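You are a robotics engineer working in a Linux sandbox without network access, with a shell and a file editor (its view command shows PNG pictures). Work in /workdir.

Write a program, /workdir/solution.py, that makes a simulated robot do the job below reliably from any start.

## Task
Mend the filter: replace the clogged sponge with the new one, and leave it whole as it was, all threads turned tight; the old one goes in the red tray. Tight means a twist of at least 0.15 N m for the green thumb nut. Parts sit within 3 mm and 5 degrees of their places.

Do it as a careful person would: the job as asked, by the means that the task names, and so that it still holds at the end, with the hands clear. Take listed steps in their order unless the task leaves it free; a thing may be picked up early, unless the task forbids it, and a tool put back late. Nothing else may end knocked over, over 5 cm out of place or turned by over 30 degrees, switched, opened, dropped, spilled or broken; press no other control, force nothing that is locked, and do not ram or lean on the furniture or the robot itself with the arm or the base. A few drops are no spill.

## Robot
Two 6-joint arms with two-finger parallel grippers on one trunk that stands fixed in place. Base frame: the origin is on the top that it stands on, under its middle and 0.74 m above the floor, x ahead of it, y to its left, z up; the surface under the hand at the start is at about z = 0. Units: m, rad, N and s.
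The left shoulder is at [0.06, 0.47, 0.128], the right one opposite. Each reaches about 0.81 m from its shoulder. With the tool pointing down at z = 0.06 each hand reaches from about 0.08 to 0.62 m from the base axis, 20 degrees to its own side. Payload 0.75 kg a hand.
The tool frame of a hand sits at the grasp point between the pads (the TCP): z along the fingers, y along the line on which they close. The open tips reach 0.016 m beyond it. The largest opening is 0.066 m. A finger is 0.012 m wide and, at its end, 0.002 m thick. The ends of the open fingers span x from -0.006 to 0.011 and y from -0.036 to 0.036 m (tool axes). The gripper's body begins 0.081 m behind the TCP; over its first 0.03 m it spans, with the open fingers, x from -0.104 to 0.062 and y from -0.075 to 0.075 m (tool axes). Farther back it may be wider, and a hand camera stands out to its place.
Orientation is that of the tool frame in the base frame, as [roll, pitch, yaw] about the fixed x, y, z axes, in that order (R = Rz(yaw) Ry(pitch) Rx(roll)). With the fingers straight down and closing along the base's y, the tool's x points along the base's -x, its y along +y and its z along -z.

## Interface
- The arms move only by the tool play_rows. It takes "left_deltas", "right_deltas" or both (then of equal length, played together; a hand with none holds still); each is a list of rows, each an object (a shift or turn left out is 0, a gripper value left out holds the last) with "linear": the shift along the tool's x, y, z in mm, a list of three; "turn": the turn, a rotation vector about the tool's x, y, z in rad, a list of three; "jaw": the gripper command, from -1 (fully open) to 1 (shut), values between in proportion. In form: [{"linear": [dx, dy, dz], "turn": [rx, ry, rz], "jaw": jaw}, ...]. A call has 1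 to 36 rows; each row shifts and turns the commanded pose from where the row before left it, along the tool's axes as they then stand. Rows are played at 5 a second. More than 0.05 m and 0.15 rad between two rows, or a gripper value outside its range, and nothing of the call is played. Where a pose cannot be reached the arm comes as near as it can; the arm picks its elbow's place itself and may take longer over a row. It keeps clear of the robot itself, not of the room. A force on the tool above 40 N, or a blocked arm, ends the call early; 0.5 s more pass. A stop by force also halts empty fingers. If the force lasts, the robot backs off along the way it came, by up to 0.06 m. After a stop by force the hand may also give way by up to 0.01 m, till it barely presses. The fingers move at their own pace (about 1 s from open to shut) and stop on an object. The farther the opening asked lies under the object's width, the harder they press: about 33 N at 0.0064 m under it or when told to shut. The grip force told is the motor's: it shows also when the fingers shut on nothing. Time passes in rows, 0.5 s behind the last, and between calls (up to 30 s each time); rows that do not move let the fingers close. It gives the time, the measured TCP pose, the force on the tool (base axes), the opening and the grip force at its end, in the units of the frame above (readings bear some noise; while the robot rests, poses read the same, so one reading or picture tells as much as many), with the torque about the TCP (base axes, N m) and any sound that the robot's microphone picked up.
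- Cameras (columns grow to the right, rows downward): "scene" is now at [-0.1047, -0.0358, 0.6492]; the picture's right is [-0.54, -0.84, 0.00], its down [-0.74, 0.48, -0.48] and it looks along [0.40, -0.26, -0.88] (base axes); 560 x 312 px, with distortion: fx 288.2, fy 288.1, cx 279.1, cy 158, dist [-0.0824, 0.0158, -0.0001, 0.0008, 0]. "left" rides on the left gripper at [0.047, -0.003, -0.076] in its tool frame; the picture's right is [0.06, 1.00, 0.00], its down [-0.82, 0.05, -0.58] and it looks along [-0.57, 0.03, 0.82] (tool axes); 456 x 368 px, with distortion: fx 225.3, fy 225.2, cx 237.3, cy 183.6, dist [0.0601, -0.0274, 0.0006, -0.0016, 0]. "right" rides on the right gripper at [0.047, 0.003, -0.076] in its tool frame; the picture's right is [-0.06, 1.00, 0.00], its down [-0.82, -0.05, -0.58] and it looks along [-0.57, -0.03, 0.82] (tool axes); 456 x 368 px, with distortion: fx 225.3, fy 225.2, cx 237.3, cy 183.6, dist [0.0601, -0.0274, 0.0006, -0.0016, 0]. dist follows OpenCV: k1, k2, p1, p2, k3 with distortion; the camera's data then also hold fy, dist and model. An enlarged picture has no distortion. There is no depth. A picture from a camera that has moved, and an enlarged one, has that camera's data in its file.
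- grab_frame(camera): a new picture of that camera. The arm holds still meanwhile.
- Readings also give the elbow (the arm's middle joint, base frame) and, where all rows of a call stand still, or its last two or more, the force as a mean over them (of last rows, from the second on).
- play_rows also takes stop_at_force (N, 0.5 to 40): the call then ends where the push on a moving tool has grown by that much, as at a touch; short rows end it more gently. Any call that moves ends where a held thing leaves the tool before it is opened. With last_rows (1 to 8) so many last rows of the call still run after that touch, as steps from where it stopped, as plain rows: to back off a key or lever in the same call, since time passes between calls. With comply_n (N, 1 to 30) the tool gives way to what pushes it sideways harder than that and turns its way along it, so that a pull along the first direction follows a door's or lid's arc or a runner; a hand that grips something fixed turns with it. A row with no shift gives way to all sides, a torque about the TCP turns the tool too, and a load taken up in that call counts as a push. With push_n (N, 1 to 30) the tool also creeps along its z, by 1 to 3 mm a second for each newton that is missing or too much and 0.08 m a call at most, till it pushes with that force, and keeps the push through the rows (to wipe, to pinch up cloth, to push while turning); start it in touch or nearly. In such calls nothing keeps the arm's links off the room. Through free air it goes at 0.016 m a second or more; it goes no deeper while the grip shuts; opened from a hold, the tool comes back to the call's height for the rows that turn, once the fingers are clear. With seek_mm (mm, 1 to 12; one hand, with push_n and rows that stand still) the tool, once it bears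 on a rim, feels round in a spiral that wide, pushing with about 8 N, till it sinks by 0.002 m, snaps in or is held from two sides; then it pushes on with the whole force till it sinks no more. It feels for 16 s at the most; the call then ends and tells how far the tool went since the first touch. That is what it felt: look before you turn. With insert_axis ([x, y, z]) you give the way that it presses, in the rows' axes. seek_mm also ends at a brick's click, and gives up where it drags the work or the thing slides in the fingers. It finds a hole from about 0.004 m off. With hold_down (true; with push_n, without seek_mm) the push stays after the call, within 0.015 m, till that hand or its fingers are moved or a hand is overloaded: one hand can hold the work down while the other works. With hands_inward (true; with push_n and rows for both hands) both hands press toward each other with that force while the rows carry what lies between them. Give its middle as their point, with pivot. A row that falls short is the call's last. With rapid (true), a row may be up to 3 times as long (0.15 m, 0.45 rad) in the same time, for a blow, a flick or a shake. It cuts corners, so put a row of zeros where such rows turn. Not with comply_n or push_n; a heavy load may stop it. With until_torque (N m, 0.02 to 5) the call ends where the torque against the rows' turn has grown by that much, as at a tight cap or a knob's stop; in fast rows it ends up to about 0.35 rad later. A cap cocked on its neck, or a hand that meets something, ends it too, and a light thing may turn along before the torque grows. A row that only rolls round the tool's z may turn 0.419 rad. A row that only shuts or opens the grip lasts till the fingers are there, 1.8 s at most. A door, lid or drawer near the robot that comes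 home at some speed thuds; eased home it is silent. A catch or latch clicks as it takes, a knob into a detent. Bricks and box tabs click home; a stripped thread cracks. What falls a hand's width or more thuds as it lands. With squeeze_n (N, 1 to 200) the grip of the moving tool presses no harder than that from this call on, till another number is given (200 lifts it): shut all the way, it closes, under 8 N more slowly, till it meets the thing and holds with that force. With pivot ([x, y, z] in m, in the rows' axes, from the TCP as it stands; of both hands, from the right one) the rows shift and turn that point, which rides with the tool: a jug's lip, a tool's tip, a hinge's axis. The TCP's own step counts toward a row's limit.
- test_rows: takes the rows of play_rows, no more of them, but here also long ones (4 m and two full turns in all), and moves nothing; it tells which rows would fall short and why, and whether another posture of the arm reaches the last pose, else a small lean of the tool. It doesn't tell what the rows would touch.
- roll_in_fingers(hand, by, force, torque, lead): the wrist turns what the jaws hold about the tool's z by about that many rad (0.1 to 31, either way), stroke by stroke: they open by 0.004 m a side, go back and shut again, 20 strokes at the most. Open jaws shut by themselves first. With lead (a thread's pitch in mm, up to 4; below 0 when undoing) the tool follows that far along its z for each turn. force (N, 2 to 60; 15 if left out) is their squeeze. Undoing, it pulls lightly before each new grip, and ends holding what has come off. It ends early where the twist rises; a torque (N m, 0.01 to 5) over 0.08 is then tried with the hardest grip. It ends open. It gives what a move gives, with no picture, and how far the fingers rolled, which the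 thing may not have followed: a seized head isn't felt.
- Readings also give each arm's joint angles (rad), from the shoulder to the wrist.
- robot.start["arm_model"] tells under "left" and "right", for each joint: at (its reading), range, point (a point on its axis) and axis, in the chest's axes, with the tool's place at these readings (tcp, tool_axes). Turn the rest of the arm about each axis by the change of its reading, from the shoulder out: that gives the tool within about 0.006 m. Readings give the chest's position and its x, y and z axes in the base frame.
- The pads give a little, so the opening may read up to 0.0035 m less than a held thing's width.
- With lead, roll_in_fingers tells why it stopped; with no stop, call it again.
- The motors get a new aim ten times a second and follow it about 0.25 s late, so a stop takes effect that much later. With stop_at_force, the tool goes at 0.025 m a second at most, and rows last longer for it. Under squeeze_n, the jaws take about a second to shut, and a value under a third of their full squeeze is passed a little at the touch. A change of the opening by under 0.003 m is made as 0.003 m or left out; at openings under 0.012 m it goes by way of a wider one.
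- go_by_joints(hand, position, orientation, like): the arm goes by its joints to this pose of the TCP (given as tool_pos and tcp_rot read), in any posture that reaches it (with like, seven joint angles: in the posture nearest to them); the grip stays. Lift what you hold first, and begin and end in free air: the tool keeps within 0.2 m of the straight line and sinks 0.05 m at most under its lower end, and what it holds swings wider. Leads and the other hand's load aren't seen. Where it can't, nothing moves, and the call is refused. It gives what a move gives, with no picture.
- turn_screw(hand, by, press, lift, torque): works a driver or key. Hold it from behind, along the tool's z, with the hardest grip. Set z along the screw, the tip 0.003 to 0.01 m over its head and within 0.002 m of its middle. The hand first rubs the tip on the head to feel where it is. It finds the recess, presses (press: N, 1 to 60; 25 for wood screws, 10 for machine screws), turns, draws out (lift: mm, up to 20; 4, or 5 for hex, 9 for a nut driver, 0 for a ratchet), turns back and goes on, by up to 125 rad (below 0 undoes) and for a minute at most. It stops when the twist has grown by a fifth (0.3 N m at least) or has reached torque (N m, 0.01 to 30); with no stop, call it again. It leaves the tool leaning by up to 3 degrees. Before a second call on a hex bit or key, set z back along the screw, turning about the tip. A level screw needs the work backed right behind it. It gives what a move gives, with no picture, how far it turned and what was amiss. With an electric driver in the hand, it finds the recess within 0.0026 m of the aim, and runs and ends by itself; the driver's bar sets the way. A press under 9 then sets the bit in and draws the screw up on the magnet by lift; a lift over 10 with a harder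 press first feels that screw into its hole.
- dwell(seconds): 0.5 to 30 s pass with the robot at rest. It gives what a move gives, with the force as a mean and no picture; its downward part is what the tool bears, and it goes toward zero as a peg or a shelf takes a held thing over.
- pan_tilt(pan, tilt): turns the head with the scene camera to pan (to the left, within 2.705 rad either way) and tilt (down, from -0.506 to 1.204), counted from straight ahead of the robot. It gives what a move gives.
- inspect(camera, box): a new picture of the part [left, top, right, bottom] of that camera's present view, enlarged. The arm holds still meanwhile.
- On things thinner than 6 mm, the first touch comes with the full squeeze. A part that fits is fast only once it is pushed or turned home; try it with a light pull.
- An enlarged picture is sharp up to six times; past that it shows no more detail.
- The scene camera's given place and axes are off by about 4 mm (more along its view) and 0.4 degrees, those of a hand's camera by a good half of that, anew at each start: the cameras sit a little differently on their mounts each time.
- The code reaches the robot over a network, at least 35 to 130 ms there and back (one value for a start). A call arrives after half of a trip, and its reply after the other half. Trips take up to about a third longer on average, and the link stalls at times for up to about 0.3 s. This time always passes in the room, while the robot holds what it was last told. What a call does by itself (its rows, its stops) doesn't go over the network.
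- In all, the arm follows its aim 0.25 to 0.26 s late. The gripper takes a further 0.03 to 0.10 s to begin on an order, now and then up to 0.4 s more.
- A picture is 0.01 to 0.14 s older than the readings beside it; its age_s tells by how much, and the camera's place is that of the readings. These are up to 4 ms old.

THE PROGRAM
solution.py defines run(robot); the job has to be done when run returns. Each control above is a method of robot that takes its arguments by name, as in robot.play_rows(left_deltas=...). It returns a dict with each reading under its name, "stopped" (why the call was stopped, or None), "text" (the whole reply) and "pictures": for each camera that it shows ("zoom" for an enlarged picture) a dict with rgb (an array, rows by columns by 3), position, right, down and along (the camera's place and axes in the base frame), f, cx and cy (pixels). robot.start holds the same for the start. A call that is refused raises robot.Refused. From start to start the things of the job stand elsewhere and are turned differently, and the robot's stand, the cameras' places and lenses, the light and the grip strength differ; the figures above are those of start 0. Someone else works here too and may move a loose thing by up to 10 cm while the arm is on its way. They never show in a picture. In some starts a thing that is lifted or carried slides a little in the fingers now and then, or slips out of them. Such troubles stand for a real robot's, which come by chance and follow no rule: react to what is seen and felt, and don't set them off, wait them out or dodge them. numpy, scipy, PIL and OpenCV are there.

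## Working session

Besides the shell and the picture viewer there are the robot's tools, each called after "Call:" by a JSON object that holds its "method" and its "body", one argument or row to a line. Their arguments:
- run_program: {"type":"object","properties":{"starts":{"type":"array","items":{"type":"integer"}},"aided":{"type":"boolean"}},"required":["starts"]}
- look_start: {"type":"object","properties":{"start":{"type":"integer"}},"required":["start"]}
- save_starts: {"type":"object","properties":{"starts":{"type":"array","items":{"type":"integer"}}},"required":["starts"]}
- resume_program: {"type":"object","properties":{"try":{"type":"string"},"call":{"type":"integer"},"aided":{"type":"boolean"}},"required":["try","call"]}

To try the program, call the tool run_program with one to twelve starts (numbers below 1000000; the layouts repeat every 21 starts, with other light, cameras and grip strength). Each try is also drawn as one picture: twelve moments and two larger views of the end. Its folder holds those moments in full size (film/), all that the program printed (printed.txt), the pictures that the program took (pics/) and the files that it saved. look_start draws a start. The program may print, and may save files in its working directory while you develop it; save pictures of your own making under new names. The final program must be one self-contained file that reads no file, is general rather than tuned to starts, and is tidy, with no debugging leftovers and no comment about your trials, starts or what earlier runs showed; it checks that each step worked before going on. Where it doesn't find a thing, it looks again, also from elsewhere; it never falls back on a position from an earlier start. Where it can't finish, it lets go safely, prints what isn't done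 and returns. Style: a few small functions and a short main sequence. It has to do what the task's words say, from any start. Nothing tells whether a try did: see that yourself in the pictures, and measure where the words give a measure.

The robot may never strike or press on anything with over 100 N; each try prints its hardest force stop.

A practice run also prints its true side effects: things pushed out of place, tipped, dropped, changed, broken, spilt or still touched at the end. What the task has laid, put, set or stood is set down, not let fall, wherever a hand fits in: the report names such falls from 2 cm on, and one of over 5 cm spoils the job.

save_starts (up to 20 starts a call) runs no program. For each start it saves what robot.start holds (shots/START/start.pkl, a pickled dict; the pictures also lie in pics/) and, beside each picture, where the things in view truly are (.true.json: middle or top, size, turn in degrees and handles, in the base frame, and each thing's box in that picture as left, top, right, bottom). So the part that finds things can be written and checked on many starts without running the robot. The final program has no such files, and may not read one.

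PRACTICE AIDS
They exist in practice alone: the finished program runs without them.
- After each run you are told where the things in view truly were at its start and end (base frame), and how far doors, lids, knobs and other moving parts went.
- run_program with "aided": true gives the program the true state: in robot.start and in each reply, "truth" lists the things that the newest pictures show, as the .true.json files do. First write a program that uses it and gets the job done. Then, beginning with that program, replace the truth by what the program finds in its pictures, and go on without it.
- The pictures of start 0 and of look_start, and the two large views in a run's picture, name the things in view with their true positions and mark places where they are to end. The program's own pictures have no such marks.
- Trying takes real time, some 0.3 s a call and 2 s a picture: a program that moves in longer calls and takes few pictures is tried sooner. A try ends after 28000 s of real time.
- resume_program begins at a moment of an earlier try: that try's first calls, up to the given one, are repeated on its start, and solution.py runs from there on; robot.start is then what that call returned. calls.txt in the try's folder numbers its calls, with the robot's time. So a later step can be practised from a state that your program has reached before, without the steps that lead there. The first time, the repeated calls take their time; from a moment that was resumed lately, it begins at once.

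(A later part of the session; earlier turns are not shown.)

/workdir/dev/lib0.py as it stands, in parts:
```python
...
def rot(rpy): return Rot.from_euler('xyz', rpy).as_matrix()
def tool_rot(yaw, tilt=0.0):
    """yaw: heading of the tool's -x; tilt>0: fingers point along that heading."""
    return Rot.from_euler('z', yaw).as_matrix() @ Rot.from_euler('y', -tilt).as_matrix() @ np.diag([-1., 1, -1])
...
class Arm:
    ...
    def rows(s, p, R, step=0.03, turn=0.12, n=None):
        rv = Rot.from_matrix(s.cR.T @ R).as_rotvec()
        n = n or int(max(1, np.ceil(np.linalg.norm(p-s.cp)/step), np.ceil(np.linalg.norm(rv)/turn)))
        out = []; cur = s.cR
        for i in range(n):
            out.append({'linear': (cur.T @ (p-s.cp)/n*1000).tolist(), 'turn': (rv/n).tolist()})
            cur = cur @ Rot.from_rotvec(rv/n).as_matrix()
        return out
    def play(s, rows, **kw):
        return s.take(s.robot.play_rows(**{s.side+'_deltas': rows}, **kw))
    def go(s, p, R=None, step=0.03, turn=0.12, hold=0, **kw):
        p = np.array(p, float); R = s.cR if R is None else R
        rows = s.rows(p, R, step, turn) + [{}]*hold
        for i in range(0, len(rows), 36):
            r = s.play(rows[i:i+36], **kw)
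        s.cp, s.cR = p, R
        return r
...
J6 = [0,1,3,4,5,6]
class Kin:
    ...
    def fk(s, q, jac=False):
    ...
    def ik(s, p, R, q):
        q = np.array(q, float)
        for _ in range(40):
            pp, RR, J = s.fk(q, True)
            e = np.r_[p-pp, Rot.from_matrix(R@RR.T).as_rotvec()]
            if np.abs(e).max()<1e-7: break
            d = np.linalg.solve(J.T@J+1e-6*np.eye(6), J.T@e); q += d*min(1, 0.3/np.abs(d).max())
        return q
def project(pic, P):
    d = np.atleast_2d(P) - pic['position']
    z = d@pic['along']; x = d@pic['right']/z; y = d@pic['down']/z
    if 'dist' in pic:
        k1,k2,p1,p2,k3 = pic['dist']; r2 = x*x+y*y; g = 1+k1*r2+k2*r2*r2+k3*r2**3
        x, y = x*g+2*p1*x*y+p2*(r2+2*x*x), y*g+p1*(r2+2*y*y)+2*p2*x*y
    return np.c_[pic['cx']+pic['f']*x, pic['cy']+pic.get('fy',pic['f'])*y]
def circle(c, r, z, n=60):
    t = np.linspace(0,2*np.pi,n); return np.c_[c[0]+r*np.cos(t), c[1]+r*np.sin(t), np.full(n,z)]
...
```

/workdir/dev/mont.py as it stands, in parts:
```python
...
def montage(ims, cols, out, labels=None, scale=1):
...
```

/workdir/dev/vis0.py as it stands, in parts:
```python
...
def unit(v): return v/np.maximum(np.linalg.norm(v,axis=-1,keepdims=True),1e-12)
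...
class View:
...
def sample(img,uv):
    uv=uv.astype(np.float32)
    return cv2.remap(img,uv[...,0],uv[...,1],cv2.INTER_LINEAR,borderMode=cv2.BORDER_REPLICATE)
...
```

View /workdir/pics/m.png

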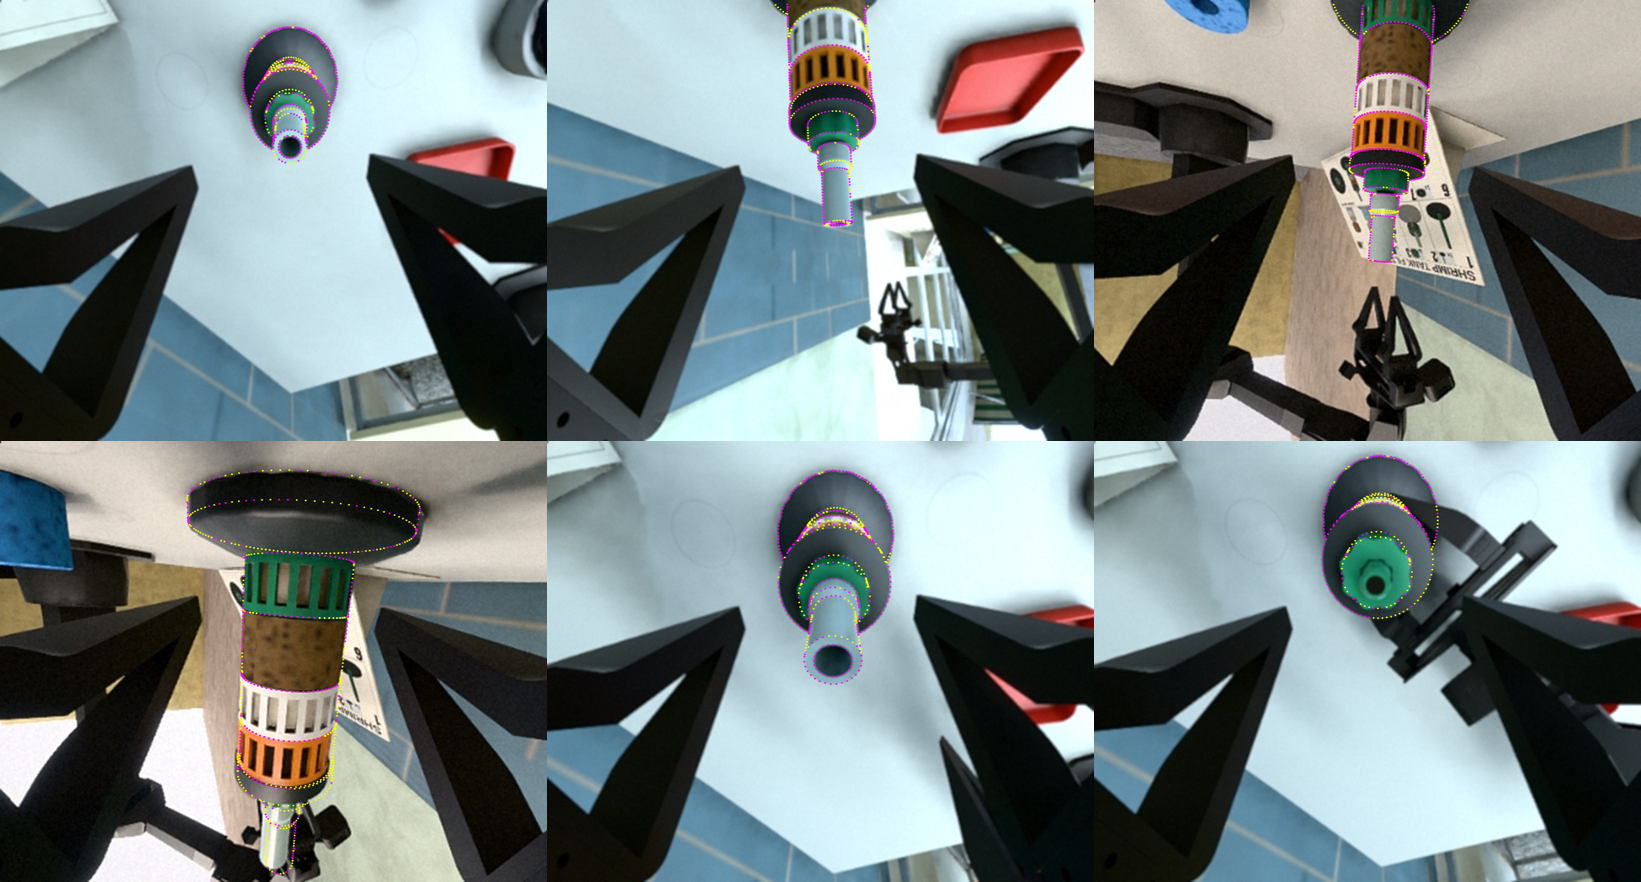

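```bash
cd /workdir; cat dev/lib0.py > solution.py; cat >> solution.py <<'EOF'
def run(robot):
    D=[]
    rng=np.random.default_rng(0)
    for side,sg in (('right',-1),('left',1)):
        a = Arm(robot, side); K = Kin(robot.start, side)
        sh=np.array([0.06,0.47*sg,0])
        a.go(a.cp+[0,0,0.04])
        yaw=-sg*np.radians(75); u=np.array([np.cos(yaw),np.sin(yaw),0])
        if side=='left': 
            yaw=np.radians(-20); u=np.array([np.cos(yaw),np.sin(yaw),0])
        for r,z,tilt in ([(0.2,0.27,0),(0.33,0.27,0),(0.48,0.26,0),(0.6,0.28,45)] if side=='right' else [(0.2,0.08,0),(0.35,0.08,0),(0.5,0.08,0),(0.7,0.1,70)]):
            a.go(sh+r*u+[0,0,z], tool_rot(yaw,np.radians(tilt)),hold=2)
            q0=K.ik(a.cp,a.cR,a.q[J6]); qc=q0.copy(); qm=K.ik(a.p,a.R,a.q[J6])
            for k in range(10):
                s=rng.choice([-1,1],6) if k%2==0 else -s
                qn=q0+s*0.03 if k%2==0 else qc+s*0.06
                p,R=K.fk(qn); rows=a.rows(p,R,n=4); a.play(rows); a.cp,a.cR=p,R
                qm2=K.ik(a.p,a.R,a.q[J6]); J=K.fk(qm2,True)[2]
                D.append(dict(side=side,pose=(r,z,tilt),qc=qn,dq=qn-qc,qm=qm2,dm=qm2-qm,tau=J.T@np.r_[a.f,a.t])); qc=qn; qm=qm2
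        a.go(sh+0.25*u+[0,0,0.3], tool_rot(yaw))
    pickle.dump(D,open('D.pkl','wb'))
EOF
cat > dev/t3.py <<'EOF'
import pickle,glob,numpy as np,sys
np.set_printoptions(precision=1,suppress=True,linewidth=200,formatter={'float':lambda x:f'{x:5.1f}'})
for f in sorted(glob.glob(f'/workdir/runs/{sys.argv[1]}/D.pkl')):
    D=pickle.load(open(f,'rb')); print(f)
    for i in range(0,len(D),10):
        d=D[i:i+10]; e=np.array([x['qm']-x['qc'] for x in d])*1000; dm=np.array([x['dm'] for x in d]); dq=np.array([x['dq'] for x in d]); tau=np.array([x['tau'] for x in d])
        P=[(dq[:,j]>0.02)&(dm[:,j]>0.005) for j in range(6)]; M=[(dq[:,j]<-0.02)&(dm[:,j]<-0.005) for j in range(6)]
        ep=np.array([e[P[j],j].mean() for j in range(6)]); em=np.array([e[M[j],j].mean() for j in range(6)])
        sd=np.array([np.r_[e[P[j],j]-ep[j],e[M[j],j]-em[j]].std() for j in range(6)])
        kp=np.array([np.polyfit(e[:,j]/1000,tau[:,j],1)[0] for j in range(6)])
        print(d[0]['side'][0],str(d[0]['pose']).ljust(17),'half',(em-ep)/2,'mid',(em+ep)/2,'sd',sd,'kp',np.round(kp).astype(int))
EOF
```

```text
(no output)
```

Call:
{"method": "run_program", "body": {
  "starts": [1,13]
}}

```text
start 1: the program ran to its end; ended at 136 s after 92 calls; force stops 3, the hardest at 77 N; side effects: none; picture: runs/009_start1/film.png
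truly, at the start (base frame, m): filter stand middle [0.251, -0.09, 0.086], turned -162.0 degrees; green gravel basket middle [0.251, -0.09, 0.033], turned -162.0 degrees; new sponge middle [0.116, -0.13, 0.018], turned -115.0 degrees; white ring basket middle [0.251, -0.09, 0.094], turned -162.0 degrees; orange carbon basket middle [0.251, -0.09, 0.12], turned -162.0 degrees; filter cover middle [0.251, -0.09, 0.138], turned -162.0 degrees; green thumb nut middle [0.251, -0.09, 0.15], turned -162.0 degrees; outlet pipe middle [0.251, -0.09, 0.186], turned -162.0 degrees; clogged sponge middle [0.251, -0.09, 0.063], turned -162.0 degrees; tower scrap top [0.137, 0.149, 0.004], turned -110.0 degrees; leaflet middle [0.422, -0.455, 0.133], turned -101.0 degrees
truly, at the end (base frame, m): filter stand middle [0.251, -0.09, 0.086], turned -162.0 degrees; green gravel basket middle [0.251, -0.09, 0.033], turned -162.0 degrees; new sponge middle [0.116, -0.13, 0.018], turned -115.0 degrees; white ring basket middle [0.251, -0.09, 0.094], turned -162.0 degrees; orange carbon basket middle [0.251, -0.09, 0.12], turned -162.0 degrees; filter cover middle [0.251, -0.09, 0.138], turned -162.0 degrees; green thumb nut middle [0.251, -0.09, 0.15], turned -162.0 degrees; outlet pipe middle [0.251, -0.09, 0.186], turned -162.0 degrees; clogged sponge middle [0.251, -0.09, 0.063], turned -162.0 degrees; tower scrap top [0.137, 0.149, 0.004], turned -110.0 degrees; leaflet middle [0.422, -0.455, 0.133], turned -101.0 degrees

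start 13: the program ran to its end; ended at 141 s after 92 calls; force stops 2, the hardest at 58 N; side effects: none; picture: runs/009_start13/film.png
truly, at the start (base frame, m): filter stand middle [0.179, -0.068, 0.086], turned -146.0 degrees; green gravel basket middle [0.179, -0.068, 0.033], turned -146.0 degrees; new sponge middle [0.035, -0.293, 0.018], turned -110.0 degrees; white ring basket middle [0.179, -0.068, 0.094], turned -146.0 degrees; orange carbon basket middle [0.179, -0.068, 0.12], turned -146.0 degrees; filter cover middle [0.179, -0.068, 0.138], turned -146.0 degrees; green thumb nut middle [0.179, -0.068, 0.15], turned -146.0 degrees; outlet pipe middle [0.179, -0.068, 0.186], turned -146.0 degrees; clogged sponge middle [0.179, -0.068, 0.063], turned -146.0 degrees; tower scrap top [0.173, 0.128, 0.004], turned -91.0 degrees; leaflet middle [0.479, -0.373, 0.133], turned -75.0 degrees
truly, at the end (base frame, m): filter stand middle [0.179, -0.068, 0.086], turned -146.0 degrees; green gravel basket middle [0.179, -0.068, 0.033], turned -146.0 degrees; new sponge middle [0.035, -0.293, 0.018], turned -110.0 degrees; white ring basket middle [0.179, -0.068, 0.094], turned -146.0 degrees; orange carbon basket middle [0.179, -0.068, 0.12], turned -146.0 degrees; filter cover middle [0.179, -0.068, 0.138], turned -146.0 degrees; green thumb nut middle [0.179, -0.068, 0.15], turned -146.0 degrees; outlet pipe middle [0.179, -0.068, 0.186], turned -146.0 degrees; clogged sponge middle [0.179, -0.068, 0.063], turned -146.0 degrees; tower scrap top [0.173, 0.128, 0.004], turned -91.0 degrees; leaflet middle [0.479, -0.373, 0.133], turned -75.0 degrees
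```

```bash
cd /workdir; ls runs; python3 dev/t3.py '0[01][09]_*'
```

```text
002_start1
003_start1
004_start1
005_start1
006_start1
007_start1
008_start1
009_start1
009_start13
/workdir/runs/009_start1/D.pkl
r (0.2, 0.27, 0)    half [  3.4   9.7   6.8   3.7   4.3   1.8] mid [ 14.2  -3.3   6.5 -11.6  -3.2  10.7] sd [  3.7   1.7   2.8   1.9   2.5   2.8] kp [ 18  48 117   9   4   1]
r (0.33, 0.27, 0)   half [  4.1  12.8   7.7   3.2   4.7   4.1] mid [  8.9   5.3   3.5 -11.4  -1.2   5.9] sd [  3.1   2.3   2.2   2.1   1.6   4.0] kp [ 28  54 140  -8 -23   2]
r (0.48, 0.26, 0)   half [  3.2  18.7   7.9   4.0   3.0   1.7] mid [  5.8  18.9  -6.5 -11.6   6.3   0.4] sd [  1.2   3.4   4.6   2.5   4.0   3.1] kp [  75   12  147   11 -166    6]
r (0.6, 0.28, 45)   half [  2.4  19.3   9.0   3.5   3.7   3.2] mid [  5.2  14.3   3.8 -14.5   0.4   3.1] sd [  1.3   2.6   5.6   3.2   3.1   2.8] kp [  -2   17  178    7 -101    3]
l (0.2, 0.08, 0)    half [  4.3   9.8   7.4   3.9   6.2   1.9] mid [  1.3  -0.6   1.0  -6.6  -1.5   5.4] sd [  2.9   3.3   3.0   1.4   2.2   1.5] kp [ 25  -1 167  11 101   4]
l (0.35, 0.08, 0)   half [  3.0  15.0   6.9   1.9   4.6   3.7] mid [  1.4   5.3  -1.6  -6.5   1.3   3.6] sd [  1.0   2.6   2.8   1.1   4.0   3.0] kp [ 61  21 219 -21  50   5]
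l (0.5, 0.08, 0)    half [  3.5  19.4   6.8   3.4   5.5   3.0] mid [  0.1  16.4  -5.5  -4.4   6.2   2.8] sd [  1.6   1.6   2.5   2.5   2.3   3.0] kp [ 20  -7 296   5 -10   4]
l (0.7, 0.1, 70)    half [  0.5   nan -22.1  25.6  -0.8 -17.4] mid [ -2.1   nan  84.3 -79.4 433.0  75.4] sd [ 23.0   nan  47.1   0.0  46.6  12.5] kp [121  47 -14   1   0   3]
/workdir/runs/009_start13/D.pkl
r (0.2, 0.27, 0)    half [  3.7   9.9   8.6   2.5   5.3   4.4] mid [ 18.5   3.0   6.7 -17.2  -1.0  14.0] sd [  1.9   1.4   1.3   2.1   1.1   2.9] kp [ 15  46 121  30  13   2]
r (0.33, 0.27, 0)   half [  3.4  15.1   8.9   2.7   4.4   3.5] mid [ 12.1  10.2   5.2 -17.0  -0.7   8.3] sd [  0.6   2.1   1.7   2.0   1.4   1.2] kp [ 57  40 132  34 -21   3]
r (0.48, 0.26, 0)   half [  3.2  18.8   6.1   4.1   3.7   4.3] mid [  7.5  20.2   3.6 -18.9   0.3  -0.4] sd [  0.6   2.1   3.1   2.6   1.3   2.1] kp [  47   10  231   18 -248    0]
r (0.6, 0.28, 45)   half [  3.2  20.0   7.3   4.9   4.5   3.4] mid [  7.7  21.0   5.0 -21.1   1.9   5.0] sd [  1.7   1.7   3.3   3.5   2.0   3.2] kp [ 35  18 218   3 -11   2]
l (0.2, 0.08, 0)    half [  2.7  13.7   7.1   3.5   4.8   3.4] mid [  0.1  -3.5   3.7  -7.7  -1.8   1.7] sd [  1.8   1.7   1.7   1.4   1.8   3.7] kp [ 21  12 187   6  71   3]
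l (0.35, 0.08, 0)   half [  3.9  18.5   8.2   4.5   5.8   4.1] mid [  1.7   5.5   1.4  -8.9   1.1   4.5] sd [  0.9   1.6   2.5   0.9   2.0   2.9] kp [ 37  23 194  -4 -54   2]
l (0.5, 0.08, 0)    half [  2.7  23.5   5.6   3.2   7.0   3.8] mid [  0.4  15.7  -3.3  -7.1   3.8   2.7] sd [  0.5   3.2   6.7   1.5   4.3   2.0] kp [ 32   7 213   6 -16   5]
l (0.7, 0.1, 70)    half [  7.6   nan -15.8  21.5  -1.0 -49.4] mid [  1.7   nan  99.0 -52.2 401.5  78.4] sd [ 18.1   nan  39.1   0.0  24.0   9.4] kp [120  27 -24   0  21   2]/workdir/dev/t3.py:8: RuntimeWarning: Mean of empty slice.
  ep=np.array([e[P[j],j].mean() for j in range(6)]); em=np.array([e[M[j],j].mean() for j in range(6)])
numpy/_core/_methods.py:144: RuntimeWarning: invalid value encountered in scalar divide
  ret = ret.dtype.type(ret / rcount)
numpy/_core/_methods.py:222: RuntimeWarning: Degrees of freedom <= 0 for slice
  ret = _var(a, axis=axis, dtype=dtype, out=out, ddof=ddof,
numpy/_core/_methods.py:180: RuntimeWarning: invalid value encountered in divide
  arrmean = um.true_divide(arrmean, div, out=arrmean,
numpy/_core/_methods.py:214: RuntimeWarning: invalid value encountered in scalar divide
  ret = ret.dtype.type(ret / rcount)
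```

```bash
cd /workdir; cat > dev/t4.py <<'EOF'
import sys,time; sys.path.insert(0,'/workdir/dev')
from lib0 import *; from mont import *; from vis0 import *
# reproject every start picture onto a common ideal camera in the tool frame
acc={}
for i in range(20):
    s=pickle.load(open(f'/workdir/shots/{i}/start.pkl','rb'))
    for side in ('left','right'):
        v=View(s['pictures'][side]); R=rot(s[side+'_tcp_rot']); p=np.array(s[side+'_tool_pos'])
        if i<3: print(side,(v.eye-p)@R, (v.axes@R).ravel(), v.f, v.K[:2,2], v.dist, v.size, s[side+'_gripper_width'])
        X,Z=np.meshgrid(np.arange(-0.025,0.035,0.0001),np.arange(0.025,-0.065,-0.0001))
        for sg in (-1,1):
            P=np.c_[X.ravel(),np.full(X.size,sg*s[side+'_gripper_width']/2),Z.ravel()]@R.T+p
            im=sample(v.rgb,v.project(P).reshape(*X.shape,2))
            acc.setdefault((side,sg),[]).append(im)
out=[]
for k,a in acc.items():
    im=(np.sqrt(np.median(a,0)/255)*255).astype(np.uint8).copy()
    for x in range(50,600,100): cv2.line(im,(x,0),(x,899),(255,0,0) if x==250 else (255,255,0),1)
    for z in range(50,900,100): cv2.line(im,(0,z),(599,z),(255,0,0) if z==250 else (255,255,0),1)
    out.append(im)
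montage(out,4,'/workdir/pics/m.png',list(acc),scale=0.65)
EOF
python3 dev/t4.py
```

```text
left [ 0.0473 -0.0023 -0.0766] [ 0.0592  0.9982 -0.0002 -0.8175  0.0484 -0.5739 -0.5729  0.0342  0.8189] 225.3 [237.3 183.6] [ 0.0601 -0.0274  0.0006 -0.0016  0.    ] [456 368] 0.0661
right [ 0.0462  0.0033 -0.0759] [-0.0601  0.9982 -0.0007 -0.8175 -0.0496 -0.5738 -0.5728 -0.0339  0.819 ] 225.3 [237.3 183.6] [ 0.0601 -0.0274  0.0006 -0.0016  0.    ] [456 368] 0.0661
left [ 0.0465 -0.0029 -0.0769] [ 0.0609  0.9981 -0.     -0.8167  0.0498 -0.5747 -0.5737  0.0351  0.8183] 225.3 [237.3 183.6] [ 0.0601 -0.0274  0.0006 -0.0016  0.    ] [456 368] 0.066
right [ 0.0475  0.0015 -0.0759] [-0.0579  0.9983 -0.     -0.8165 -0.0474 -0.5754 -0.5744 -0.0333  0.8179] 225.3 [237.3 183.6] [ 0.0601 -0.0274  0.0006 -0.0016  0.    ] [456 368] 0.066
left [ 0.0468 -0.0023 -0.0766] [ 0.058   0.9983  0.0017 -0.817   0.0484 -0.5746 -0.5737  0.0319  0.8184] 225.3 [237.3 183.6] [ 0.0601 -0.0274  0.0006 -0.0016  0.    ] [456 368] 0.066
right [ 0.046   0.0029 -0.076 ] [-0.0615  0.998   0.0008 -0.8167 -0.0499 -0.5749 -0.5738 -0.0361  0.8182] 225.3 [237.3 183.6] [ 0.0601 -0.0274  0.0006 -0.0016  0.    ] [456 368] 0.066
```

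View /workdir/pics/m.png

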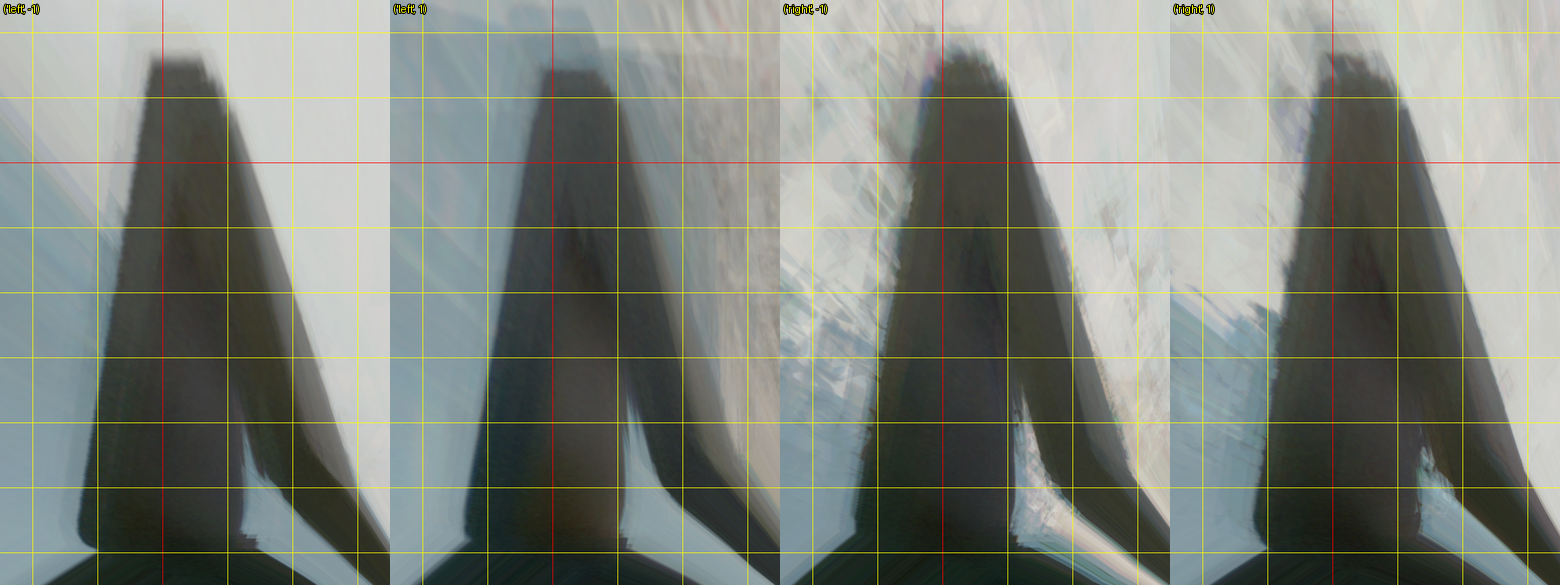

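```bash
cd /workdir; cat > dev/t5.py <<'EOF'
import sys,time; sys.path.insert(0,'/workdir/dev')
from lib0 import *; from mont import *; from vis0 import *
from scipy.optimize import least_squares
def lines(g):
    return [((g[0],33,14),(g[1],33,-45)), ((0,33,g[2]),(5,33,g[2])), ((7.2,g[3],12),(10.5,g[4],-25))]
def pts(g):
    P=[];T=[]
    for sg in(-1,1):
        for (a,b),n in zip(lines(g),(30,8,25)):
            a=np.array(a)*[1,sg,1]/1000;b=np.array(b)*[1,sg,1]/1000
            P.append(np.linspace(a,b,n)); T.append(np.tile(unit(b-a),(n,1)))
    return np.vstack(P),np.vstack(T)
data=[]
for i in range(20):
    s=pickle.load(open(f'/workdir/shots/{i}/start.pkl','rb'))
    for side in ('left','right'):
        v=View(s['pictures'][side]); R=rot(s[side+'_tcp_rot']); p=np.array(s[side+'_tool_pos'])
        data.append([v,R,p,np.zeros(3),side,i])
g=np.array([-1.6,-11,15.7,38,57.])
def meas(v,R,p,d,g,win):
    P,T=pts(g); W=(P+d)@R.T+p; uv=v.project(W); t=unit(v.project(W+1e-4*T@R.T)-uv); N=np.c_[t[:,1],-t[:,0]]
    inside=v.project((np.c_[0*P[:,0]+0.004,np.sign(P[:,1])*0.036,0*P[:,0]-0.005]+d)@R.T+p); N*=np.sign(((uv-inside)*N).sum(1))[:,None]
    s=np.linspace(-win,win,41); at=uv[:,None]+s[:,None]*N[:,None]; im=cv2.GaussianBlur(v.rgb,(0,0),0.7)
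    st=(sample(im,at+N[:,None]*.7)-sample(im,at-N[:,None]*.7)).mean(-1); dark=sample(im,at-N[:,None]*2.5).mean(-1)
    k=(st/(dark+20)).argmax(1); r=np.arange(len(P))
    for _ in range(4): 
        k=k.clip(1,39); k=k+np.where(st[r,k+1]>st[r,k],1,np.where(st[r,k-1]>st[r,k],-1,0))
    return at[r,k],N,st[r,k]>8
for win in (14,8,4,3):
    M=[meas(*x[:4],g,win) for x in data]
    def res(x,m,d,g): return ((x[0].project((pts(g)[0]+d)@x[1].T+x[2])-m[0])*m[1]).sum(1)*m[2]
    for it in range(3):
        for x,m in zip(data,M): x[3]=least_squares(lambda d:np.r_[res(x,m,d/1000,g),d/4],x[3]*1000,loss='cauchy',f_scale=0.7).x/1000
        mean=np.mean([x[3] for x in data],0)
        g=least_squares(lambda g:np.concatenate([res(x,m,x[3]-mean,g) for x,m in zip(data,M)]),g,loss='cauchy',f_scale=0.7).x
    print(g,mean*1000,np.std([x[3] for x in data],0)*1000,np.median([np.median(np.abs(res(x,m,x[3],g))) for x,m in zip(data,M)]))
for sd in('left','right'):
    given=np.array([(x[0].eye-x[2])@x[1] for x in data if x[4]==sd])*1000; d=np.array([x[3] for x in data if x[4]==sd])*1000
    print(sd,given.mean(0),given.std(0),(given-d).mean(0),(given-d).std(0))
print(np.round([x[3]*1000 for x in data],1).T)
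out=[]
for x in data[:6]:
    im=cv2.resize(x[0].pic['rgb'],None,fx=2,fy=2)
    for u in x[0].project((pts(g)[0]+x[3])@x[1].T+x[2]): cv2.circle(im,tuple(((u+.5)*32-8).astype(int)),14,(255,0,255),-1,cv2.LINE_AA,4)
    out.append(im[200:700,100:812])
montage(out,3,'/workdir/pics/m.png',scale=0.7)
EOF
python3 dev/t5.py
```

```text
[ -1.6826 -11.7944  18.7992  42.6348  56.4137] [-0.035   0.0053 -0.2893] [2.0277 1.3839 5.2613] 0.7320107464483028
[ -1.6308 -11.7427  19.8966  39.0549  60.0237] [0.0134 0.0018 0.1967] [2.1586 1.3834 6.0241] 0.5213781741333027
[ -1.6081 -11.7746  20.1553  35.65    63.4242] [ 0.0019 -0.0149 -0.0016] [2.1375 1.3907 5.9606] 0.31026602622084387
[ -1.6008 -11.7485  20.1707  34.5066  64.9262] [ 0.006  -0.0126  0.0117] [2.1242 1.3911 5.9536] 0.23284487020868333
left [ 47.1544  -2.7534 -76.6462] [0.3354 0.326  0.188 ] [ 47.5919  -2.5547 -73.4419] [2.1556 1.2194 4.4418]
right [ 46.8965   3.1395 -75.8869] [0.6015 0.7771 0.1206] [ 46.4471   2.966  -79.1146] [1.7517 1.2627 5.4428]
[[-2.3 -1.2 -1.6  0.6  3.   0.5 -2.3  1.5 -0.4 -1.  -1.   1.3  2.2  3.5 -2.7  1.9  2.2  2.2  1.1  0.9 -3.8  1.  -0.3  1.9 -1.1  0.1 -2.  -3.3 -0.   2.4  3.4  2.7  1.5 -2.5 -4.1 -2.9  1.2  2.  -1.9
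  -2.7]
 [-0.4  1.4  1.1 -2.2 -0.7 -2.3 -1.3 -0.9 -1.2  1.   1.2  1.9 -1.9  2.1  0.7 -2.1 -0.1  1.8 -3.3 -0.   1.2 -0.4  2.3  0.3 -0.   0.9  0.6  0.   0.7  1.3  0.1  1.8 -2.  -1.6 -0.3 -1.3 -0.9 -0.1  0.2
   2. ]
 [-2.1  7.1 -4.9  9.   2.   4.8  5.8  6.8  6.   9.  -4.9 -3.5 -6.8 -7.1 -3.   4.7 -7.   3.3  4.1  5.6 -2.2  4.3 -6.7  3.3 -4.3 -2.8 -1.9  7.1 -6.6  3.1 -9.5 -6.4 -6.7 10.6 -1.2  5.5 -9.  -7.6 -5.2
   7.7]]
```

View /workdir/pics/m.png

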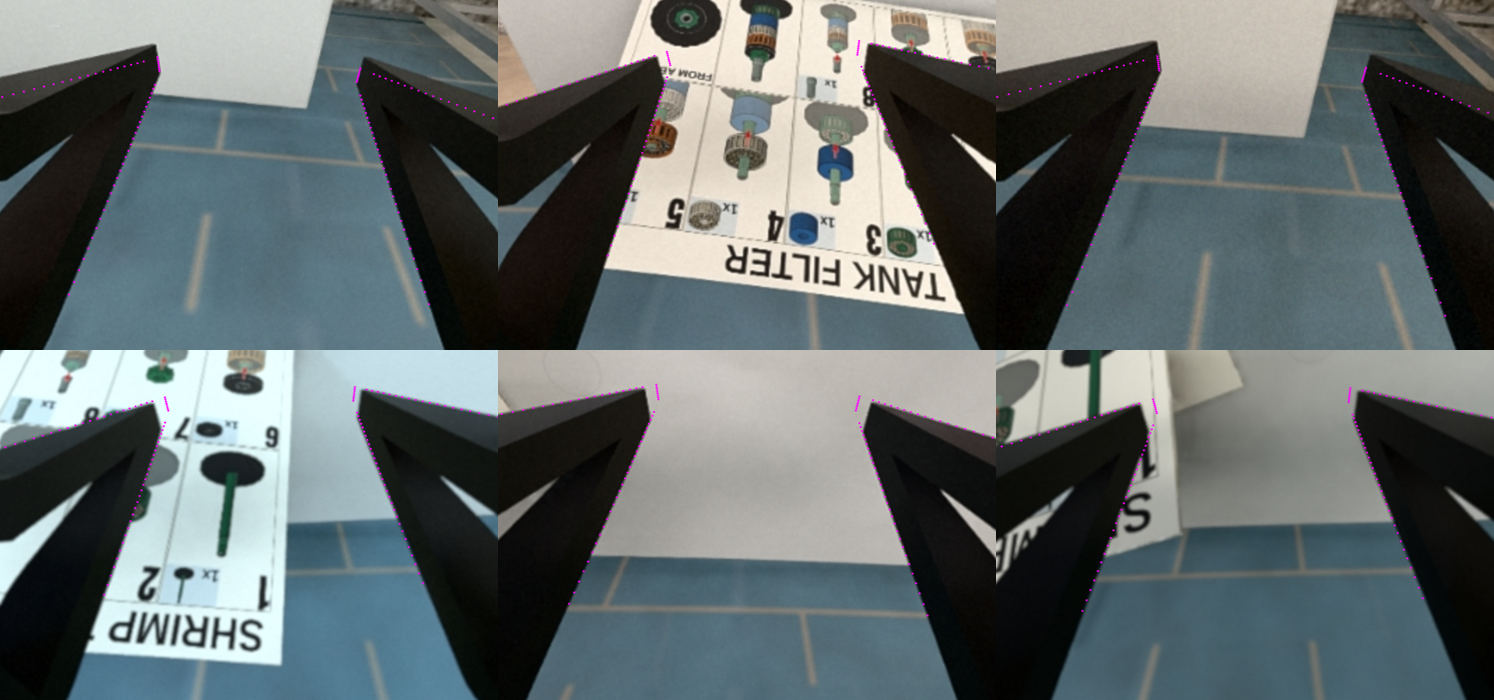

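```bash
cd /workdir; sed -i 's/g=np.array(\[-1.6,-11,15.7,38,57.\])/g=np.array([-1.6,-11.5,15.7,37.5,67.])/; s/for win in (14,8,4,3):/for win in (12,8,4,3,3):/' dev/t5.py; python3 dev/t5.py
```

```text
[ -1.6612 -11.8299  15.6081  42.4674  73.468 ] [ 0.0078 -0.0122  0.0063] [2.2189 1.397  3.0926] 0.3895000350366838
[ -1.6692 -11.7814  15.5739  42.9658  74.6   ] [ 0.0051 -0.0137 -0.0024] [2.3038 1.4151 2.9695] 0.3960492236868177
[ -1.665  -11.7745  15.5464  43.1482  74.6123] [ 0.0033 -0.0141 -0.0039] [2.3146 1.4103 2.7979] 0.3269981607681578
[ -1.6461 -11.7792  15.6205  43.2021  74.6855] [ 0.0029 -0.0116 -0.0027] [2.3223 1.4104 2.6845] 0.316081875065106
[ -1.6374 -11.7879  15.6638  43.3628  74.798 ] [ 0.0033 -0.0149 -0.0034] [2.338  1.4115 2.5316] 0.30530502915431246
left [ 47.1544  -2.7534 -76.6462] [0.3354 0.326  0.188 ] [ 47.1175  -2.5868 -76.1938] [2.2343 1.2488 2.1367]
right [ 46.8965   3.1395 -75.8869] [0.6015 0.7771 0.1206] [ 46.9269   3.0028 -76.3324] [2.1353 1.285  2.8446]
[[-1.7 -2.1 -0.7 -0.3  2.2 -0.2 -3.3  0.6 -1.3 -1.8 -0.2  2.2  3.3  3.4 -1.8  1.   2.8  1.3  0.3 -0.  -3.3  0.1  0.3  1.1 -0.3  1.  -1.2 -4.5  1.   1.5  4.6  3.9  2.6 -3.4 -3.6 -3.9  2.2  2.9 -1.2
  -3.6]
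 [-0.4  1.3  1.2 -2.2 -0.6 -2.4 -1.3 -0.9 -1.2  1.   1.3  1.9 -1.9  2.1  0.8 -2.2 -0.1  1.8 -3.3 -0.1  1.2 -0.4  2.4  0.3  0.   0.9  0.6 -0.   0.8  1.3  0.1  1.8 -2.1 -1.7 -0.3 -1.3 -0.9 -0.2  0.3
   2. ]
 [ 2.   1.9  0.3  4.  -3.2 -0.4  0.7  2.1  0.9  3.6 -0.2  1.3 -0.9 -7.3  2.  -0.2 -3.5 -1.9 -1.1  0.5  1.6 -0.6 -2.4 -1.9  0.2  2.2  2.9  2.1 -1.1 -2.3 -3.3 -0.4 -1.3  6.1  2.6  0.3 -4.2 -2.8 -0.9
   2.6]]
```

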